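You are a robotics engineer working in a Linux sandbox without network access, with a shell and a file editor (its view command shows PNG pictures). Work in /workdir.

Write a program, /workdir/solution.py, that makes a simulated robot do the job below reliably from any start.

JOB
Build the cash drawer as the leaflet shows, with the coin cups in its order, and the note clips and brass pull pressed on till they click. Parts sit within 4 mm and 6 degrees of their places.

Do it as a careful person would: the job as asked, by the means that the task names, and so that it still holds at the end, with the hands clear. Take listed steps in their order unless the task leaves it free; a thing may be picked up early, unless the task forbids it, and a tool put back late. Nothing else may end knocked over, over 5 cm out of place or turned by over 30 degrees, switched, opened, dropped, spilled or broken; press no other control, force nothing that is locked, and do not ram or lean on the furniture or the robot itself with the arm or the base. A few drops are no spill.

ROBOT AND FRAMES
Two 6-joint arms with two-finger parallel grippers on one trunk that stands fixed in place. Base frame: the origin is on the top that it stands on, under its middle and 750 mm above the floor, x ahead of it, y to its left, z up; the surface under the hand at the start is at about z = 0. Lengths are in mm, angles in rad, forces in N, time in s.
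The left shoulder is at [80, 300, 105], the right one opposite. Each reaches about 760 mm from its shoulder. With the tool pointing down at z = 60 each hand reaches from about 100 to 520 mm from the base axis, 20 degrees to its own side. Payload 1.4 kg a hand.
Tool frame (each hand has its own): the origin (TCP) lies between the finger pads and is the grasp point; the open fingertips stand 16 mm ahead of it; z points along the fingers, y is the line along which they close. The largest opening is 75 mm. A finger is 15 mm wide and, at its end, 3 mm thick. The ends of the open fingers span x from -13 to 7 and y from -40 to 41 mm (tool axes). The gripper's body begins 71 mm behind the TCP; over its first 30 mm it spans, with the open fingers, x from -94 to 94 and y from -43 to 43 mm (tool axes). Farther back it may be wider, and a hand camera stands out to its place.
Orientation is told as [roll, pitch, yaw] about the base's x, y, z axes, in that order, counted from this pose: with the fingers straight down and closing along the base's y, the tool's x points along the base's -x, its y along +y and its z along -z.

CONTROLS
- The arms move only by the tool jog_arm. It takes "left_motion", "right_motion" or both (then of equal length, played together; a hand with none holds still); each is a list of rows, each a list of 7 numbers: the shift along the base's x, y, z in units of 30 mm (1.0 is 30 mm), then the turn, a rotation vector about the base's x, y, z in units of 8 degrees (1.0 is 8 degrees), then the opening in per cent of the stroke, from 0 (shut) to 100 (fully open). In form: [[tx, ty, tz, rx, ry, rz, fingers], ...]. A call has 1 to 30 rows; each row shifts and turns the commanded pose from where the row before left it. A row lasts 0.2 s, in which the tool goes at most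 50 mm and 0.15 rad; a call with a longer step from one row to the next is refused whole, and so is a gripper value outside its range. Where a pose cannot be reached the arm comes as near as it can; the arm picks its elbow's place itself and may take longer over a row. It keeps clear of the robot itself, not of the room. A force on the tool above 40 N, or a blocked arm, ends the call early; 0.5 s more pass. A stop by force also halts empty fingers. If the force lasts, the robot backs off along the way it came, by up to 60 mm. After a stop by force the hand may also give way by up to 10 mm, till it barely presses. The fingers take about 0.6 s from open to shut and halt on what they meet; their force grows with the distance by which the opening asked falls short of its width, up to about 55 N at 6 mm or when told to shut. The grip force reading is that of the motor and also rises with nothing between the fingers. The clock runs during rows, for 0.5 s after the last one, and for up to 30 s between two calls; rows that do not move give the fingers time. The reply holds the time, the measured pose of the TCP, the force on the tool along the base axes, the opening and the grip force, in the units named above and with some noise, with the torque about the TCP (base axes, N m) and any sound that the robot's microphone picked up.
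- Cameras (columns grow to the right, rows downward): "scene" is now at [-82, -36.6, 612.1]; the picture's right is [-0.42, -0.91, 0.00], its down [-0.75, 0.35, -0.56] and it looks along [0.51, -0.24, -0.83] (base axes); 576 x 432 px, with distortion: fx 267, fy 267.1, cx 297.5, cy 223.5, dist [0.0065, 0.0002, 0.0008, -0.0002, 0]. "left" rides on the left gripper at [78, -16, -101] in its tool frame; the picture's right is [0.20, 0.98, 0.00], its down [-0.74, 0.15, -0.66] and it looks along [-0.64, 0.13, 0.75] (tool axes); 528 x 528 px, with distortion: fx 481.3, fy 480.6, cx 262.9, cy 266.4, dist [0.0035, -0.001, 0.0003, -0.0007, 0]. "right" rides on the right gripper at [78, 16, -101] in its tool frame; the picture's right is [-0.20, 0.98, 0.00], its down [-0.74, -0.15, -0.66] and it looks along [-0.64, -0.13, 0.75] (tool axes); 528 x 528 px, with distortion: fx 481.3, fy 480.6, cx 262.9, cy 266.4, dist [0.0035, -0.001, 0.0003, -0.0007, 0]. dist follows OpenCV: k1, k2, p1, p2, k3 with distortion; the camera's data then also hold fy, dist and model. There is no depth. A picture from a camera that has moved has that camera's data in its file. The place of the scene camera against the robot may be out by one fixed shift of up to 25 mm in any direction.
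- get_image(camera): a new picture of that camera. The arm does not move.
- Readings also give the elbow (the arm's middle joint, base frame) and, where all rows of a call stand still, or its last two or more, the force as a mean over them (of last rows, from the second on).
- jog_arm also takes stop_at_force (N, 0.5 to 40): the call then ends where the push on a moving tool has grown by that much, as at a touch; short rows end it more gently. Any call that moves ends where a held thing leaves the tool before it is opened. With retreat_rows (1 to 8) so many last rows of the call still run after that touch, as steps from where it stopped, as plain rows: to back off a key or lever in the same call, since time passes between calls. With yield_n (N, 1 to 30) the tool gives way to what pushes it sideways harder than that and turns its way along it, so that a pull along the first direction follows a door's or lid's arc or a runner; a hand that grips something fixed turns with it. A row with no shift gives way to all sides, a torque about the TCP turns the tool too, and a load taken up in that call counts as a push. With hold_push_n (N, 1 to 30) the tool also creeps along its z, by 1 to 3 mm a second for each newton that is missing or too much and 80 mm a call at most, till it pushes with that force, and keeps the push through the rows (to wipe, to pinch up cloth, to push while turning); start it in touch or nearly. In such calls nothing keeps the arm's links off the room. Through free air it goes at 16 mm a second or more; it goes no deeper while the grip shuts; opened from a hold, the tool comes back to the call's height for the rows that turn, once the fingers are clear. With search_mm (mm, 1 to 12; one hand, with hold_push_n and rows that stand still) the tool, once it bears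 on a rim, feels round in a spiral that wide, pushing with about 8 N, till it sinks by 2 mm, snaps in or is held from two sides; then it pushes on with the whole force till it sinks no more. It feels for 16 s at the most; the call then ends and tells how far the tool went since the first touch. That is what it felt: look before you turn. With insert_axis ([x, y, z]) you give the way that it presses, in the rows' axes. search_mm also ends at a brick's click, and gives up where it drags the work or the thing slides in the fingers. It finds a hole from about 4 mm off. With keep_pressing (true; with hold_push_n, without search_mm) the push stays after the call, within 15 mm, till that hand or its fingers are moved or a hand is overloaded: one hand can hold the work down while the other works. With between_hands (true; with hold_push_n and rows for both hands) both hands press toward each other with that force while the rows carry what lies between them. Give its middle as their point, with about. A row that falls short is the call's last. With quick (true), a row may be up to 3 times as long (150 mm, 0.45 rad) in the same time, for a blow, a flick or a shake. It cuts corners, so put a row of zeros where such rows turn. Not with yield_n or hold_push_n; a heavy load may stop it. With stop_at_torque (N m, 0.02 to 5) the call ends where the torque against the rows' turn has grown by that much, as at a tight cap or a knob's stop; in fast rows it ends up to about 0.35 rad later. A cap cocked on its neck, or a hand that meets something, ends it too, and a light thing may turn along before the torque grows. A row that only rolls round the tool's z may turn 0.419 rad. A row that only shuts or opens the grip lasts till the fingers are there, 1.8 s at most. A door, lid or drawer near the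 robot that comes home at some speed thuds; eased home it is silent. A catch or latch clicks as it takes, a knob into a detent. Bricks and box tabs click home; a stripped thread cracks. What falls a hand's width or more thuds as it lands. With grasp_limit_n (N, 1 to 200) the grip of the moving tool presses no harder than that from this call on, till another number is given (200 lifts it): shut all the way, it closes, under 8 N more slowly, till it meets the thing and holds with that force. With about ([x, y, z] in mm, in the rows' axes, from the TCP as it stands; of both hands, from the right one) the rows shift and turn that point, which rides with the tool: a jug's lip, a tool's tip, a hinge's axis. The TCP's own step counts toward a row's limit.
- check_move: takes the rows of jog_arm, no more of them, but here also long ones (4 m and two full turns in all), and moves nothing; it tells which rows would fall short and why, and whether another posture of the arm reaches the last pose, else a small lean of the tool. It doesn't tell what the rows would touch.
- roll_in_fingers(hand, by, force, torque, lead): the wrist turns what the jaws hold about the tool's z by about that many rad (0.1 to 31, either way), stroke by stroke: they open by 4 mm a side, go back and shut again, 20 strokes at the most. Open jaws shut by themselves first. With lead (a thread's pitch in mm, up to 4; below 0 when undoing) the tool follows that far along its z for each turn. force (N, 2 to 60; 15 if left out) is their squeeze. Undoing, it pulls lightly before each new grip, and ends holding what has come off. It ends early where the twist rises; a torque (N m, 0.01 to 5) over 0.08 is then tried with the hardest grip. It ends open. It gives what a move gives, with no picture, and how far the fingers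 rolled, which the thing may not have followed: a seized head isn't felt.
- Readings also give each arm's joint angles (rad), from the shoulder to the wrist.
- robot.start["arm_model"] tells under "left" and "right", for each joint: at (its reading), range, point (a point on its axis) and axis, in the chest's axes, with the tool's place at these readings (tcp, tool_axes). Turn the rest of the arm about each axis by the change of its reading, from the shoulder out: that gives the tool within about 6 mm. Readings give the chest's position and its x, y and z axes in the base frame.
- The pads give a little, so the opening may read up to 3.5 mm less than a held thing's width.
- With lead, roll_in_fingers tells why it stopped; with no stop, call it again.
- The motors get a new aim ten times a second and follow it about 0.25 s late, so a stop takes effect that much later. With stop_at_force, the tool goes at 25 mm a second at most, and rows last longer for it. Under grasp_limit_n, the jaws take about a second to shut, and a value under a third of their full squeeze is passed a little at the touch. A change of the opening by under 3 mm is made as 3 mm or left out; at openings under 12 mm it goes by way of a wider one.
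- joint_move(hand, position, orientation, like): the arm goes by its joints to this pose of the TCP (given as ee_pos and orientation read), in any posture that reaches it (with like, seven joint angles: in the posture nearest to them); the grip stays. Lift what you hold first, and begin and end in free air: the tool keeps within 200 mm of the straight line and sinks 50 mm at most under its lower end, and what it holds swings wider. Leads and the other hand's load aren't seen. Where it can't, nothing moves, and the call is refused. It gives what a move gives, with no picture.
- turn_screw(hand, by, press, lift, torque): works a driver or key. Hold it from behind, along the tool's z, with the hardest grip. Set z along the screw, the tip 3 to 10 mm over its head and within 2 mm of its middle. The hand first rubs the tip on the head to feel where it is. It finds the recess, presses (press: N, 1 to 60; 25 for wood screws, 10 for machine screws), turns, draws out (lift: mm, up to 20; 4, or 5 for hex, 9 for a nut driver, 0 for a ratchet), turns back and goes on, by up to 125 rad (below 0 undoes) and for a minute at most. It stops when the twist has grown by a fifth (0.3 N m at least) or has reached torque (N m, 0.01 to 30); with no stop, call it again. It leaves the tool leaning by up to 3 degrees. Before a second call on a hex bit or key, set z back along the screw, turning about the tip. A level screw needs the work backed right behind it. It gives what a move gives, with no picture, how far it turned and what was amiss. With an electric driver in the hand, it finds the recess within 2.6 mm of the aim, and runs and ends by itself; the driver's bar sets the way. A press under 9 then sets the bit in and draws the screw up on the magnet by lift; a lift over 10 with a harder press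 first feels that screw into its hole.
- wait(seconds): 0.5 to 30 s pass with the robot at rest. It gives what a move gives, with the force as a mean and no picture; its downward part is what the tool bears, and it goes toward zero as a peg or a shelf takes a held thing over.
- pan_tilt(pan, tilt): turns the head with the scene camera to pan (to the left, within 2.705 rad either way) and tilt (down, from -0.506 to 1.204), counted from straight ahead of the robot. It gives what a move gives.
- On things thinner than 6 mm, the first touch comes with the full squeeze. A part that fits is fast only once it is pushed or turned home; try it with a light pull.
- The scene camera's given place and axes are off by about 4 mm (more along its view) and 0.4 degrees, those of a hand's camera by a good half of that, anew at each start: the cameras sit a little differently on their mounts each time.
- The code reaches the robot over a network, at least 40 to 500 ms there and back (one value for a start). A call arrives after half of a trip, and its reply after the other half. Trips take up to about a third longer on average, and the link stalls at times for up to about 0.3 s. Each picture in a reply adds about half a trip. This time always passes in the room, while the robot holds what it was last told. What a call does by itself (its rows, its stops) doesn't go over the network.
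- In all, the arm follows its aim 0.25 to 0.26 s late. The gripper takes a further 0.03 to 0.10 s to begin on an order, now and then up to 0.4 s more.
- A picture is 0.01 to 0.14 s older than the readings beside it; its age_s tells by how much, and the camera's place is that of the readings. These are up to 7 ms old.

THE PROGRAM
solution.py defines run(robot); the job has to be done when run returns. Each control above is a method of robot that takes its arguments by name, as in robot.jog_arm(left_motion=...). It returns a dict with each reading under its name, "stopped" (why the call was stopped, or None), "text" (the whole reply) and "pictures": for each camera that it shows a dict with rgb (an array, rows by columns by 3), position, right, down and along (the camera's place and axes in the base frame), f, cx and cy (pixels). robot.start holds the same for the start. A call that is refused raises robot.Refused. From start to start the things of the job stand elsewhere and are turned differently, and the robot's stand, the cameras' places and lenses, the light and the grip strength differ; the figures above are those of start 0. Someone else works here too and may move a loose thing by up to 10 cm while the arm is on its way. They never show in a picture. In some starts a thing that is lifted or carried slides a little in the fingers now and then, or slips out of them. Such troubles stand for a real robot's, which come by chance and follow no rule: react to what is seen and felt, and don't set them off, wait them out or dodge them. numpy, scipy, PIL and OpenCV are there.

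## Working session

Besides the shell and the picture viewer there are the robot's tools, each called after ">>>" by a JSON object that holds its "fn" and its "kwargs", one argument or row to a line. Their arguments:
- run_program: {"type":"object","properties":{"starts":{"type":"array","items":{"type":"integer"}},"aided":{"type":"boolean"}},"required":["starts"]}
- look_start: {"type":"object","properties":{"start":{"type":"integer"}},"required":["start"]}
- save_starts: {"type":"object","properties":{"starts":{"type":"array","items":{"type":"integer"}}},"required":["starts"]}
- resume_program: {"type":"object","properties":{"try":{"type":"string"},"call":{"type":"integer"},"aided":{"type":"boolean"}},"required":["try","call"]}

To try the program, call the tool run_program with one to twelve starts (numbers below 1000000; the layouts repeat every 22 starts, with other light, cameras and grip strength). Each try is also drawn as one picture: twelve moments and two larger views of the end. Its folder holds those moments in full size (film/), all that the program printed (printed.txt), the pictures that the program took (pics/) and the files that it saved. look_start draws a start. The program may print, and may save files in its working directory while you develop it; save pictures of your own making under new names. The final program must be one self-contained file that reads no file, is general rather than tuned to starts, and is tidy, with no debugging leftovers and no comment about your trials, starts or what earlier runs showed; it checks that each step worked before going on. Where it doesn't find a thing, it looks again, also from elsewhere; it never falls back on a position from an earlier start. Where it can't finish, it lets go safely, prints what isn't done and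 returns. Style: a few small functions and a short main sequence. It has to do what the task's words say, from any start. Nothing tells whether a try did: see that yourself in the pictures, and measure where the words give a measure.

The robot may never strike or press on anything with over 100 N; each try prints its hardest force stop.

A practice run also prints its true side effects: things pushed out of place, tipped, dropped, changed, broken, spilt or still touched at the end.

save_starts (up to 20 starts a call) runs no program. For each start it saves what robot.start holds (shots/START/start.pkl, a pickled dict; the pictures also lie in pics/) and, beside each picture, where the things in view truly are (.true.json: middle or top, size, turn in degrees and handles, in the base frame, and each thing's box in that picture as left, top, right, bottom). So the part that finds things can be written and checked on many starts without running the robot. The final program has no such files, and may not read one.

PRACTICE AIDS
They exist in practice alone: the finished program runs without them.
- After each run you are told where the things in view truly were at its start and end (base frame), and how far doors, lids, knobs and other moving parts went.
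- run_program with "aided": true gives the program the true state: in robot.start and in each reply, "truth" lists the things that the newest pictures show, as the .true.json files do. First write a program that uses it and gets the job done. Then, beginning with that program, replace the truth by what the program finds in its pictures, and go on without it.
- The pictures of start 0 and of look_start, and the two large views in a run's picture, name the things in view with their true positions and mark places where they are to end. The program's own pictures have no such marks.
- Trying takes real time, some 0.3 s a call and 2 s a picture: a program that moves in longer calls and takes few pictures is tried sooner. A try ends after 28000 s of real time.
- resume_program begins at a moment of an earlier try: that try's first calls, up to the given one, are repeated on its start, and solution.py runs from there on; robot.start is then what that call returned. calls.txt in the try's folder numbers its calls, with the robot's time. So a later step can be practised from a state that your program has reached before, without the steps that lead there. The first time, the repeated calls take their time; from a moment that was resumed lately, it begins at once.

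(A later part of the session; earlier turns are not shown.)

>>> {"fn": "run_program", "kwargs": {
  "starts": [473,474,475,476,477,478,479,480,481,482,483]
}}

```text
start 473: the program ran to its end; ended at 1786 s after 784 calls; force stops 0; side effects: none; picture: runs/067_start473/film.png
truly, at the start (base frame, mm): notched cross rail middle [346.0, -560.0, 23.0], turned -90.0 degrees; drawer divider middle [270.0, -560.0, 29.0], turned -90.0 degrees; drawer divider middle [308.0, -560.0, 29.0], turned -90.0 degrees; grooved back board middle [388.0, -560.0, 32.0], turned -90.0 degrees; oak drawer front middle [440.0, -560.0, 41.0], turned -90.0 degrees; coin cup middle [332.0, 127.0, 27.0], turned -116.0 degrees; coin cup middle [231.0, -8.0, 27.0], turned -26.0 degrees; coin cup middle [165.0, -136.0, 27.0], turned 60.0 degrees; coin cup middle [32.0, -95.0, 27.0], turned 46.0 degrees; coin cup middle [126.0, 3.0, 27.0], turned -119.0 degrees; coin cup middle [325.0, 7.0, 27.0], turned -107.0 degrees; note clip middle [442.0, 164.0, 33.0], turned -11.0 degrees; note clip middle [205.0, 108.0, 13.0], turned 151.0 degrees; note clip middle [426.0, 50.0, 34.0], turned -90.0 degrees; brass edge pull middle [409.0, -7.0, 23.0], turned -90.0 degrees; yellow plug middle [331.0, 280.0, 7.0], turned -90.0 degrees
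truly, at the end (base frame, mm): notched cross rail middle [296.0, -215.0, 25.0], turned -90.0 degrees; drawer divider middle [332.0, -261.0, 31.0], turned 0.0 degrees; drawer divider middle [332.0, -169.0, 31.0], turned 0.0 degrees; grooved back board middle [431.0, -214.0, 34.0], turned -90.0 degrees; oak drawer front middle [225.0, -216.0, 42.0], turned -90.0 degrees; coin cup middle [264.0, -101.0, 35.0], turned -90.0 degrees; coin cup middle [265.0, -145.0, 35.0], turned -90.0 degrees; coin cup middle [263.0, -193.0, 35.0], turned -90.0 degrees; coin cup middle [264.0, -237.0, 35.0], turned -90.0 degrees; coin cup middle [264.0, -287.0, 35.0], turned -90.0 degrees; coin cup middle [262.0, -330.0, 35.0], turned -90.0 degrees; note clip middle [392.0, -307.0, 44.0], turned -90.0 degrees; note clip middle [392.0, -214.0, 44.0], turned -90.0 degrees; note clip middle [391.0, -122.0, 44.0], turned -90.0 degrees; brass edge pull middle [218.0, -216.0, 65.0], turned -90.0 degrees; blue lead middle [238.0, 405.0, 3.0]
The cash drawer is built.

start 474: the program ran to its end; ended at 1607 s after 775 calls; force stops 0; side effects: none; picture: runs/067_start474/film.png
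truly, at the start (base frame, mm): notched cross rail middle [346.0, -610.0, 23.0], turned -90.0 degrees; drawer divider middle [270.0, -610.0, 29.0], turned -90.0 degrees; drawer divider middle [308.0, -610.0, 29.0], turned -90.0 degrees; grooved back board middle [388.0, -610.0, 32.0], turned -90.0 degrees; oak drawer front middle [440.0, -610.0, 41.0], turned -90.0 degrees; coin cup middle [244.0, 57.0, 27.0], turned -100.0 degrees; coin cup middle [156.0, -45.0, 27.0], turned 170.0 degrees; coin cup middle [257.0, -37.0, 27.0], turned 142.0 degrees; coin cup middle [172.0, -168.0, 27.0], turned 108.0 degrees; coin cup middle [68.0, 85.0, 27.0], turned -143.0 degrees; coin cup middle [141.0, 114.0, 27.0], turned -5.0 degrees; note clip middle [426.0, 100.0, 34.0], turned -90.0 degrees; note clip middle [426.0, 50.0, 34.0], turned -90.0 degrees; note clip middle [426.0, 0.0, 34.0], turned -90.0 degrees; brass edge pull middle [457.0, -68.0, 9.0], turned -148.0 degrees; cash drawer case middle [339.0, -265.0, 30.0], turned -90.0 degrees
truly, at the end (base frame, mm): notched cross rail middle [295.0, -265.0, 25.0], turned -90.0 degrees; drawer divider middle [332.0, -311.0, 31.0], turned 0.0 degrees; drawer divider middle [332.0, -219.0, 31.0], turned 0.0 degrees; grooved back board middle [430.0, -265.0, 34.0], turned -90.0 degrees; oak drawer front middle [224.0, -266.0, 42.0], turned -90.0 degrees; coin cup middle [264.0, -152.0, 35.0], turned -90.0 degrees; coin cup middle [264.0, -194.0, 35.0], turned -90.0 degrees; coin cup middle [263.0, -243.0, 35.0], turned -90.0 degrees; coin cup middle [263.0, -287.0, 35.0], turned -90.0 degrees; coin cup middle [264.0, -338.0, 35.0], turned -90.0 degrees; coin cup middle [263.0, -380.0, 35.0], turned -90.0 degrees; note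 clip middle [391.0, -265.0, 44.0], turned -90.0 degrees; note clip middle [391.0, -357.0, 44.0], turned -91.0 degrees; note clip middle [391.0, -173.0, 44.0], turned -90.0 degrees; brass edge pull middle [218.0, -266.0, 65.0], turned -90.0 degrees; blue lead middle [238.0, 355.0, 3.0]
The cash drawer is built.

start 475: the program ran to its end; ended at 1803 s after 854 calls; force stops 0; side effects: none; picture: runs/067_start475/film.png
truly, at the start (base frame, mm): notched cross rail middle [346.0, -610.0, 23.0], turned -90.0 degrees; drawer divider middle [270.0, -610.0, 29.0], turned -90.0 degrees; drawer divider middle [308.0, -610.0, 29.0], turned -90.0 degrees; grooved back board middle [388.0, -610.0, 32.0], turned -90.0 degrees; oak drawer front middle [440.0, -610.0, 41.0], turned -90.0 degrees; coin cup middle [320.0, 99.0, 27.0], turned 84.0 degrees; coin cup middle [160.0, 162.0, 27.0], turned 9.0 degrees; coin cup middle [319.0, -51.0, 27.0], turned -88.0 degrees; coin cup middle [87.0, -80.0, 27.0], turned 108.0 degrees; coin cup middle [190.0, -29.0, 27.0], turned -43.0 degrees; coin cup middle [159.0, -256.0, 27.0], turned -93.0 degrees; note clip middle [426.0, 100.0, 34.0], turned -90.0 degrees; note clip middle [426.0, 50.0, 34.0], turned -90.0 degrees; note clip middle [426.0, 0.0, 34.0], turned -90.0 degrees; brass edge pull middle [384.0, -77.0, 15.0], turned -87.0 degrees; cash drawer case middle [339.0, -265.0, 30.0], turned -90.0 degrees
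truly, at the end (base frame, mm): notched cross rail middle [297.0, -265.0, 25.0], turned -90.0 degrees; drawer divider middle [333.0, -311.0, 31.0], turned 0.0 degrees; drawer divider middle [333.0, -219.0, 31.0], turned 0.0 degrees; grooved back board middle [431.0, -264.0, 34.0], turned -90.0 degrees; oak drawer front middle [226.0, -266.0, 42.0], turned -90.0 degrees; coin cup middle [265.0, -152.0, 35.0], turned -90.0 degrees; coin cup middle [264.0, -195.0, 35.0], turned -90.0 degrees; coin cup middle [264.0, -243.0, 35.0], turned -90.0 degrees; coin cup middle [263.0, -286.0, 35.0], turned -90.0 degrees; coin cup middle [264.0, -335.0, 35.0], turned -90.0 degrees; coin cup middle [263.0, -380.0, 35.0], turned -90.0 degrees; note clip middle [392.0, -172.0, 44.0], turned -90.0 degrees; note clip middle [393.0, -356.0, 44.0], turned -90.0 degrees; note clip middle [392.0, -264.0, 44.0], turned -90.0 degrees; brass edge pull middle [219.0, -266.0, 65.0], turned -90.0 degrees
green cup: the hand does not get to it
The cash drawer is built.

start 476: the program ran to its end; ended at 1865 s after 872 calls; force stops 0; side effects: none; picture: runs/067_start476/film.png
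truly, at the start (base frame, mm): notched cross rail middle [346.0, -560.0, 23.0], turned -90.0 degrees; drawer divider middle [270.0, -560.0, 29.0], turned -90.0 degrees; drawer divider middle [308.0, -560.0, 29.0], turned -90.0 degrees; grooved back board middle [388.0, -560.0, 32.0], turned -90.0 degrees; oak drawer front middle [440.0, -560.0, 41.0], turned -90.0 degrees; coin cup middle [96.0, 94.0, 27.0], turned 99.0 degrees; coin cup middle [107.0, -14.0, 27.0], turned -43.0 degrees; coin cup middle [321.0, -9.0, 27.0], turned -89.0 degrees; coin cup middle [293.0, 146.0, 27.0], turned 99.0 degrees; coin cup middle [123.0, -176.0, 27.0], turned 33.0 degrees; coin cup middle [197.0, 16.0, 27.0], turned -78.0 degrees; note clip middle [426.0, 150.0, 34.0], turned -90.0 degrees; note clip middle [421.0, 30.0, 13.0], turned 23.0 degrees; note clip middle [303.0, 62.0, 13.0], turned 107.0 degrees; brass edge pull middle [363.0, 223.0, 14.0], turned 53.0 degrees; yellow plug middle [331.0, 280.0, 7.0], turned -90.0 degrees
truly, at the end (base frame, mm): notched cross rail middle [297.0, -215.0, 25.0], turned -90.0 degrees; drawer divider middle [333.0, -261.0, 31.0], turned 1.0 degrees; drawer divider middle [333.0, -169.0, 31.0], turned 1.0 degrees; grooved back board middle [432.0, -214.0, 34.0], turned -90.0 degrees; oak drawer front middle [225.0, -215.0, 42.0], turned -90.0 degrees; coin cup middle [264.0, -101.0, 35.0], turned -90.0 degrees; coin cup middle [265.0, -146.0, 35.0], turned -90.0 degrees; coin cup middle [264.0, -195.0, 35.0], turned -90.0 degrees; coin cup middle [263.0, -236.0, 35.0], turned -90.0 degrees; coin cup middle [265.0, -286.0, 35.0], turned -90.0 degrees; coin cup middle [265.0, -329.0, 35.0], turned -90.0 degrees; note clip middle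 [393.0, -306.0, 44.0], turned -90.0 degrees; note clip middle [392.0, -214.0, 44.0], turned -90.0 degrees; note clip middle [392.0, -122.0, 44.0], turned -90.0 degrees; brass edge pull middle [218.0, -215.0, 65.0], turned -91.0 degrees; blue lead middle [238.0, 405.0, 3.0]
black cup: it is not where it was
The cash drawer is built.

start 477: the program ran to its end; ended at 1737 s after 804 calls; force stops 0; side effects: none; picture: runs/067_start477/film.png
truly, at the start (base frame, mm): notched cross rail middle [346.0, -510.0, 23.0], turned -90.0 degrees; drawer divider middle [270.0, -510.0, 29.0], turned -90.0 degrees; drawer divider middle [308.0, -510.0, 29.0], turned -90.0 degrees; grooved back board middle [388.0, -510.0, 32.0], turned -90.0 degrees; oak drawer front middle [440.0, -510.0, 41.0], turned -90.0 degrees; coin cup middle [264.0, 196.0, 27.0], turned 6.0 degrees; coin cup middle [231.0, 87.0, 27.0], turned 50.0 degrees; coin cup middle [148.0, -251.0, 27.0], turned -73.0 degrees; coin cup middle [143.0, 49.0, 27.0], turned 108.0 degrees; coin cup middle [324.0, 113.0, 27.0], turned -66.0 degrees; coin cup middle [135.0, -87.0, 27.0], turned 2.0 degrees; note clip middle [426.0, 200.0, 34.0], turned -90.0 degrees; note clip middle [426.0, 150.0, 34.0], turned -90.0 degrees; note clip middle [426.0, 100.0, 34.0], turned -90.0 degrees; brass edge pull middle [409.0, 43.0, 23.0], turned -90.0 degrees; yellow plug middle [331.0, 330.0, 7.0], turned -90.0 degrees
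truly, at the end (base frame, mm): notched cross rail middle [298.0, -164.0, 25.0], turned -90.0 degrees; drawer divider middle [334.0, -210.0, 31.0], turned 0.0 degrees; drawer divider middle [334.0, -118.0, 31.0], turned 0.0 degrees; grooved back board middle [432.0, -165.0, 34.0], turned -90.0 degrees; oak drawer front middle [227.0, -165.0, 42.0], turned -90.0 degrees; coin cup middle [267.0, -51.0, 35.0], turned -90.0 degrees; coin cup middle [265.0, -94.0, 35.0], turned -90.0 degrees; coin cup middle [267.0, -143.0, 35.0], turned -90.0 degrees; coin cup middle [266.0, -185.0, 35.0], turned -90.0 degrees; coin cup middle [266.0, -234.0, 35.0], turned -90.0 degrees; coin cup middle [266.0, -278.0, 35.0], turned -90.0 degrees; note clip middle [394.0, -72.0, 44.0], turned -91.0 degrees; note clip middle [393.0, -257.0, 44.0], turned -90.0 degrees; note clip middle [393.0, -164.0, 44.0], turned -91.0 degrees; brass edge pull middle [220.0, -165.0, 65.0], turned -90.0 degrees; blue lead middle [238.0, 455.0, 3.0]
The cash drawer is built.

start 478: the program ran to its end; ended at 1637 s after 807 calls; force stops 0; side effects: none; picture: runs/067_start478/film.png
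truly, at the start (base frame, mm): notched cross rail middle [346.0, -460.0, 23.0], turned -90.0 degrees; drawer divider middle [270.0, -460.0, 29.0], turned -90.0 degrees; drawer divider middle [308.0, -460.0, 29.0], turned -90.0 degrees; grooved back board middle [388.0, -460.0, 32.0], turned -90.0 degrees; oak drawer front middle [440.0, -460.0, 41.0], turned -90.0 degrees; coin cup middle [38.0, 132.0, 27.0], turned -76.0 degrees; coin cup middle [221.0, 215.0, 27.0], turned 36.0 degrees; coin cup middle [242.0, 125.0, 27.0], turned -4.0 degrees; coin cup middle [151.0, -46.0, 27.0], turned -59.0 degrees; coin cup middle [311.0, 173.0, 27.0], turned -89.0 degrees; coin cup middle [125.0, 108.0, 27.0], turned 24.0 degrees; note clip middle [426.0, 250.0, 34.0], turned -90.0 degrees; note clip middle [426.0, 200.0, 34.0], turned -90.0 degrees; note clip middle [426.0, 150.0, 34.0], turned -90.0 degrees; brass edge pull middle [409.0, 93.0, 23.0], turned -90.0 degrees; yellow plug middle [331.0, 300.0, 7.0], turned -90.0 degrees
truly, at the end (base frame, mm): notched cross rail middle [296.0, -116.0, 25.0], turned -90.0 degrees; drawer divider middle [332.0, -162.0, 31.0], turned 0.0 degrees; drawer divider middle [332.0, -69.0, 31.0], turned 0.0 degrees; grooved back board middle [431.0, -115.0, 34.0], turned -90.0 degrees; oak drawer front middle [225.0, -115.0, 42.0], turned -90.0 degrees; coin cup middle [264.0, -1.0, 35.0], turned -90.0 degrees; coin cup middle [265.0, -43.0, 35.0], turned -90.0 degrees; coin cup middle [264.0, -94.0, 35.0], turned -90.0 degrees; coin cup middle [264.0, -138.0, 35.0], turned -90.0 degrees; coin cup middle [265.0, -186.0, 35.0], turned -90.0 degrees; coin cup middle [264.0, -229.0, 35.0], turned -90.0 degrees; note clip middle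 [392.0, -207.0, 44.0], turned -90.0 degrees; note clip middle [392.0, -23.0, 44.0], turned -90.0 degrees; note clip middle [392.0, -116.0, 44.0], turned -90.0 degrees; brass edge pull middle [218.0, -115.0, 65.0], turned -90.0 degrees; blue lead middle [238.0, 505.0, 3.0]
The cash drawer is built.

start 479: the program ran to its end; ended at 1766 s after 851 calls; force stops 0; side effects: none; picture: runs/067_start479/film.png
truly, at the start (base frame, mm): notched cross rail middle [346.0, -510.0, 23.0], turned -90.0 degrees; drawer divider middle [270.0, -510.0, 29.0], turned -90.0 degrees; drawer divider middle [308.0, -510.0, 29.0], turned -90.0 degrees; grooved back board middle [388.0, -510.0, 32.0], turned -90.0 degrees; oak drawer front middle [440.0, -510.0, 41.0], turned -90.0 degrees; coin cup middle [115.0, -7.0, 27.0], turned 63.0 degrees; coin cup middle [120.0, -159.0, 27.0], turned 66.0 degrees; coin cup middle [275.0, 37.0, 27.0], turned 65.0 degrees; coin cup middle [42.0, 100.0, 27.0], turned 28.0 degrees; coin cup middle [123.0, 140.0, 27.0], turned -8.0 degrees; coin cup middle [205.0, 121.0, 27.0], turned -130.0 degrees; note clip middle [426.0, 200.0, 34.0], turned -90.0 degrees; note clip middle [426.0, 150.0, 34.0], turned -90.0 degrees; note clip middle [426.0, 100.0, 34.0], turned -90.0 degrees; brass edge pull middle [497.0, -139.0, 9.0], turned -3.0 degrees; yellow plug middle [331.0, 330.0, 7.0], turned -90.0 degrees
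truly, at the end (base frame, mm): notched cross rail middle [295.0, -166.0, 25.0], turned -90.0 degrees; drawer divider middle [332.0, -211.0, 31.0], turned 1.0 degrees; drawer divider middle [331.0, -119.0, 31.0], turned 1.0 degrees; grooved back board middle [430.0, -164.0, 34.0], turned -90.0 degrees; oak drawer front middle [224.0, -166.0, 42.0], turned -90.0 degrees; coin cup middle [263.0, -51.0, 35.0], turned -90.0 degrees; coin cup middle [263.0, -95.0, 35.0], turned -90.0 degrees; coin cup middle [263.0, -144.0, 35.0], turned -89.0 degrees; coin cup middle [264.0, -189.0, 35.0], turned -89.0 degrees; coin cup middle [264.0, -237.0, 35.0], turned -89.0 degrees; coin cup middle [265.0, -280.0, 35.0], turned -90.0 degrees; note clip middle [391.0, -71.0, 44.0], turned -90.0 degrees; note clip middle [392.0, -256.0, 44.0], turned -90.0 degrees; note clip middle [391.0, -164.0, 44.0], turned -90.0 degrees; brass edge pull middle [218.0, -166.0, 65.0], turned -89.0 degrees; blue lead middle [238.0, 455.0, 3.0]
The cash drawer is built.

start 480: the program ran to its end; ended at 1876 s after 920 calls; force stops 0; side effects: none; picture: runs/067_start480/film.png
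truly, at the start (base frame, mm): notched cross rail middle [346.0, -560.0, 23.0], turned -90.0 degrees; drawer divider middle [270.0, -560.0, 29.0], turned -90.0 degrees; drawer divider middle [308.0, -560.0, 29.0], turned -90.0 degrees; grooved back board middle [388.0, -560.0, 32.0], turned -90.0 degrees; oak drawer front middle [440.0, -560.0, 41.0], turned -90.0 degrees; coin cup middle [312.0, 105.0, 27.0], turned -48.0 degrees; coin cup middle [157.0, 166.0, 27.0], turned -93.0 degrees; coin cup middle [336.0, -12.0, 27.0], turned -93.0 degrees; coin cup middle [159.0, -307.0, 27.0], turned -127.0 degrees; coin cup middle [256.0, 8.0, 27.0], turned 179.0 degrees; coin cup middle [94.0, 46.0, 27.0], turned -166.0 degrees; note clip middle [398.0, 50.0, 13.0], turned 94.0 degrees; note clip middle [438.0, 145.0, 35.0], turned -38.0 degrees; note clip middle [112.0, -131.0, 13.0], turned 172.0 degrees; brass edge pull middle [409.0, -7.0, 23.0], turned -90.0 degrees; yellow plug middle [331.0, 280.0, 7.0], turned -90.0 degrees
truly, at the end (base frame, mm): notched cross rail middle [297.0, -216.0, 25.0], turned -90.0 degrees; drawer divider middle [333.0, -261.0, 31.0], turned 1.0 degrees; drawer divider middle [333.0, -169.0, 31.0], turned 1.0 degrees; grooved back board middle [432.0, -214.0, 34.0], turned -90.0 degrees; oak drawer front middle [226.0, -216.0, 42.0], turned -90.0 degrees; coin cup middle [264.0, -101.0, 35.0], turned -90.0 degrees; coin cup middle [265.0, -146.0, 35.0], turned -90.0 degrees; coin cup middle [264.0, -195.0, 35.0], turned -89.0 degrees; coin cup middle [266.0, -238.0, 35.0], turned -90.0 degrees; coin cup middle [264.0, -288.0, 35.0], turned -90.0 degrees; coin cup middle [266.0, -330.0, 35.0], turned -90.0 degrees; note clip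 middle [393.0, -214.0, 44.0], turned -90.0 degrees; note clip middle [392.0, -122.0, 44.0], turned -90.0 degrees; note clip middle [393.0, -306.0, 44.0], turned -90.0 degrees; brass edge pull middle [219.0, -216.0, 65.0], turned -90.0 degrees; blue lead middle [238.0, 405.0, 3.0]
The cash drawer is built.

start 481: the program ran to its end; ended at 1507 s after 748 calls; force stops 0; side effects: none; picture: runs/067_start481/film.png
truly, at the start (base frame, mm): notched cross rail middle [346.0, -560.0, 23.0], turned -90.0 degrees; drawer divider middle [270.0, -560.0, 29.0], turned -90.0 degrees; drawer divider middle [308.0, -560.0, 29.0], turned -90.0 degrees; grooved back board middle [388.0, -560.0, 32.0], turned -90.0 degrees; oak drawer front middle [440.0, -560.0, 41.0], turned -90.0 degrees; coin cup middle [270.0, 148.0, 27.0], turned -109.0 degrees; coin cup middle [93.0, -65.0, 27.0], turned 140.0 degrees; coin cup middle [267.0, -15.0, 27.0], turned 25.0 degrees; coin cup middle [155.0, -232.0, 27.0], turned 103.0 degrees; coin cup middle [267.0, 58.0, 27.0], turned -96.0 degrees; coin cup middle [138.0, 27.0, 27.0], turned 154.0 degrees; note clip middle [426.0, 150.0, 34.0], turned -90.0 degrees; note clip middle [426.0, 100.0, 34.0], turned -90.0 degrees; note clip middle [426.0, 50.0, 34.0], turned -90.0 degrees; brass edge pull middle [409.0, -7.0, 23.0], turned -90.0 degrees; yellow plug middle [331.0, 280.0, 7.0], turned -90.0 degrees
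truly, at the end (base frame, mm): notched cross rail middle [296.0, -215.0, 25.0], turned -90.0 degrees; drawer divider middle [332.0, -262.0, 31.0], turned 0.0 degrees; drawer divider middle [332.0, -169.0, 31.0], turned 0.0 degrees; grooved back board middle [431.0, -215.0, 34.0], turned -90.0 degrees; oak drawer front middle [225.0, -216.0, 42.0], turned -90.0 degrees; coin cup middle [264.0, -102.0, 35.0], turned -90.0 degrees; coin cup middle [265.0, -145.0, 35.0], turned -90.0 degrees; coin cup middle [264.0, -193.0, 35.0], turned -90.0 degrees; coin cup middle [264.0, -235.0, 35.0], turned -90.0 degrees; coin cup middle [264.0, -287.0, 35.0], turned -90.0 degrees; coin cup middle [265.0, -330.0, 35.0], turned -90.0 degrees; note clip middle [391.0, -123.0, 44.0], turned -90.0 degrees; note clip middle [392.0, -307.0, 44.0], turned -90.0 degrees; note clip middle [392.0, -215.0, 44.0], turned -90.0 degrees; brass edge pull middle [218.0, -216.0, 65.0], turned -90.0 degrees; blue lead middle [238.0, 405.0, 3.0]
The cash drawer is built.

start 482: the program ran to its end; ended at 1823 s after 824 calls; force stops 0; side effects: none; picture: runs/067_start482/film.png
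truly, at the start (base frame, mm): notched cross rail middle [346.0, -360.0, 23.0], turned -90.0 degrees; drawer divider middle [270.0, -360.0, 29.0], turned -90.0 degrees; drawer divider middle [308.0, -360.0, 29.0], turned -90.0 degrees; grooved back board middle [388.0, -360.0, 32.0], turned -90.0 degrees; oak drawer front middle [440.0, -360.0, 41.0], turned -90.0 degrees; coin cup middle [159.0, 271.0, 27.0], turned -76.0 degrees; coin cup middle [316.0, 295.0, 27.0], turned 174.0 degrees; coin cup middle [279.0, 209.0, 27.0], turned -106.0 degrees; coin cup middle [241.0, 291.0, 27.0], turned 0.0 degrees; coin cup middle [124.0, 97.0, 27.0], turned 180.0 degrees; coin cup middle [131.0, 10.0, 27.0], turned 49.0 degrees; note clip middle [426.0, 350.0, 34.0], turned -90.0 degrees; note clip middle [426.0, 300.0, 34.0], turned -90.0 degrees; note clip middle [426.0, 250.0, 34.0], turned -90.0 degrees; brass edge pull middle [409.0, 193.0, 23.0], turned -90.0 degrees; yellow plug middle [331.0, 400.0, 7.0], turned -90.0 degrees
truly, at the end (base frame, mm): notched cross rail middle [296.0, -14.0, 25.0], turned -90.0 degrees; drawer divider middle [332.0, -61.0, 31.0], turned 0.0 degrees; drawer divider middle [332.0, 32.0, 31.0], turned -1.0 degrees; grooved back board middle [431.0, -15.0, 34.0], turned -90.0 degrees; oak drawer front middle [225.0, -15.0, 42.0], turned -90.0 degrees; coin cup middle [264.0, 99.0, 35.0], turned -90.0 degrees; coin cup middle [264.0, 57.0, 35.0], turned -90.0 degrees; coin cup middle [265.0, 9.0, 35.0], turned -90.0 degrees; coin cup middle [265.0, -34.0, 35.0], turned -90.0 degrees; coin cup middle [265.0, -87.0, 35.0], turned -90.0 degrees; coin cup middle [265.0, -129.0, 35.0], turned -90.0 degrees; note clip middle [392.0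, -107.0, 44.0], turned -90.0 degrees; note clip middle [392.0, 77.0, 44.0], turned -91.0 degrees; note clip middle [392.0, -16.0, 44.0], turned -90.0 degrees; brass edge pull middle [218.0, -15.0, 65.0], turned -90.0 degrees; blue lead middle [238.0, 605.0, 3.0]
The cash drawer is built.

start 483: the program ran to its end; ended at 1572 s after 791 calls; force stops 0; side effects: none; picture: runs/067_start483/film.png
truly, at the start (base frame, mm): notched cross rail middle [296.0, -210.0, 23.0], turned -90.0 degrees; drawer divider middle [220.0, -210.0, 29.0], turned -90.0 degrees; drawer divider middle [258.0, -210.0, 29.0], turned -90.0 degrees; grooved back board middle [338.0, -210.0, 32.0], turned -90.0 degrees; oak drawer front middle [390.0, -210.0, 41.0], turned -90.0 degrees; coin cup middle [231.0, 493.0, 27.0], turned -88.0 degrees; coin cup middle [62.0, 463.0, 27.0], turned 35.0 degrees; coin cup middle [271.0, 341.0, 27.0], turned -89.0 degrees; coin cup middle [169.0, 337.0, 27.0], turned 99.0 degrees; coin cup middle [232.0, 407.0, 27.0], turned -88.0 degrees; coin cup middle [50.0, 120.0, 27.0], turned 167.0 degrees; note clip middle [376.0, 500.0, 34.0], turned -90.0 degrees; note clip middle [376.0, 450.0, 34.0], turned -90.0 degrees; note clip middle [376.0, 400.0, 34.0], turned -90.0 degrees; brass edge pull middle [359.0, 343.0, 23.0], turned -90.0 degrees; yellow lead middle [204.0, 590.0, 3.0]
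truly, at the end (base frame, mm): notched cross rail middle [247.0, 135.0, 25.0], turned -90.0 degrees; drawer divider middle [283.0, 89.0, 31.0], turned 0.0 degrees; drawer divider middle [283.0, 181.0, 31.0], turned -1.0 degrees; grooved back board middle [382.0, 134.0, 34.0], turned -90.0 degrees; oak drawer front middle [176.0, 134.0, 42.0], turned -90.0 degrees; coin cup middle [213.0, 249.0, 35.0], turned -90.0 degrees; coin cup middle [215.0, 206.0, 35.0], turned -90.0 degrees; coin cup middle [215.0, 158.0, 35.0], turned -91.0 degrees; coin cup middle [216.0, 115.0, 35.0], turned -90.0 degrees; coin cup middle [215.0, 65.0, 35.0], turned -90.0 degrees; coin cup middle [216.0, 20.0, 35.0], turned -90.0 degrees; note clip middle [343.0, 134.0, 44.0], turned -90.0 degrees; note clip middle [343.0, 226.0, 44.0], turned -89.0 degrees; note clip middle [343.0, 41.0, 44.0], turned -89.0 degrees; brass edge pull middle [169.0, 134.0, 65.0], turned -90.0 degrees; yellow lead middle [204.0, 590.0, 3.0]
The cash drawer is built.
```

```bash
cd /workdir && cmp solution.py old/solution_067.py && ls runs/067_start473 runs/067_start473/film && for s in 473 474 475 476 477 478 479 480 481 482 483; do echo "$s: $(tr '\n' '|' < runs/067_start$s/printed.txt)"; done; head -5 runs/067_start473/calls.txt | cut -c1-200; grep -ci "snap\|click" runs/067_start4*/calls.txt
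```

```text
runs/067_start473:
calls.txt
film
film.png
pics
printed.txt
solution.py

runs/067_start473/film:
00_0s.png
01_53s.png
02_166s.png
03_249s.png
04_443s.png
05_642s.png
06_831s.png
07_1009s.png
08_1289s.png
09_1523s.png
10_1783s.png
11_1786s.png
473: The cash drawer is built.|
474: The cash drawer is built.|
475: green cup: the hand does not get to it|The cash drawer is built.|
476: black cup: it is not where it was|The cash drawer is built.|
477: The cash drawer is built.|
478: The cash drawer is built.|
479: The cash drawer is built.|
480: The cash drawer is built.|
481: The cash drawer is built.|
482: The cash drawer is built.|
483: The cash drawer is built.|
1 2.1 s jog_arm
2 4.3 s jog_arm
3 9.4 s jog_arm
4 10.4 s joint_move
5 15.5 s jog_arm
runs/067_start473/calls.txt:0
runs/067_start474/calls.txt:0
runs/067_start475/calls.txt:0
runs/067_start476/calls.txt:0
runs/067_start477/calls.txt:0
runs/067_start478/calls.txt:0
runs/067_start479/calls.txt:0
runs/067_start480/calls.txt:0
runs/067_start481/calls.txt:0
runs/067_start482/calls.txt:0
runs/067_start483/calls.txt:0
```

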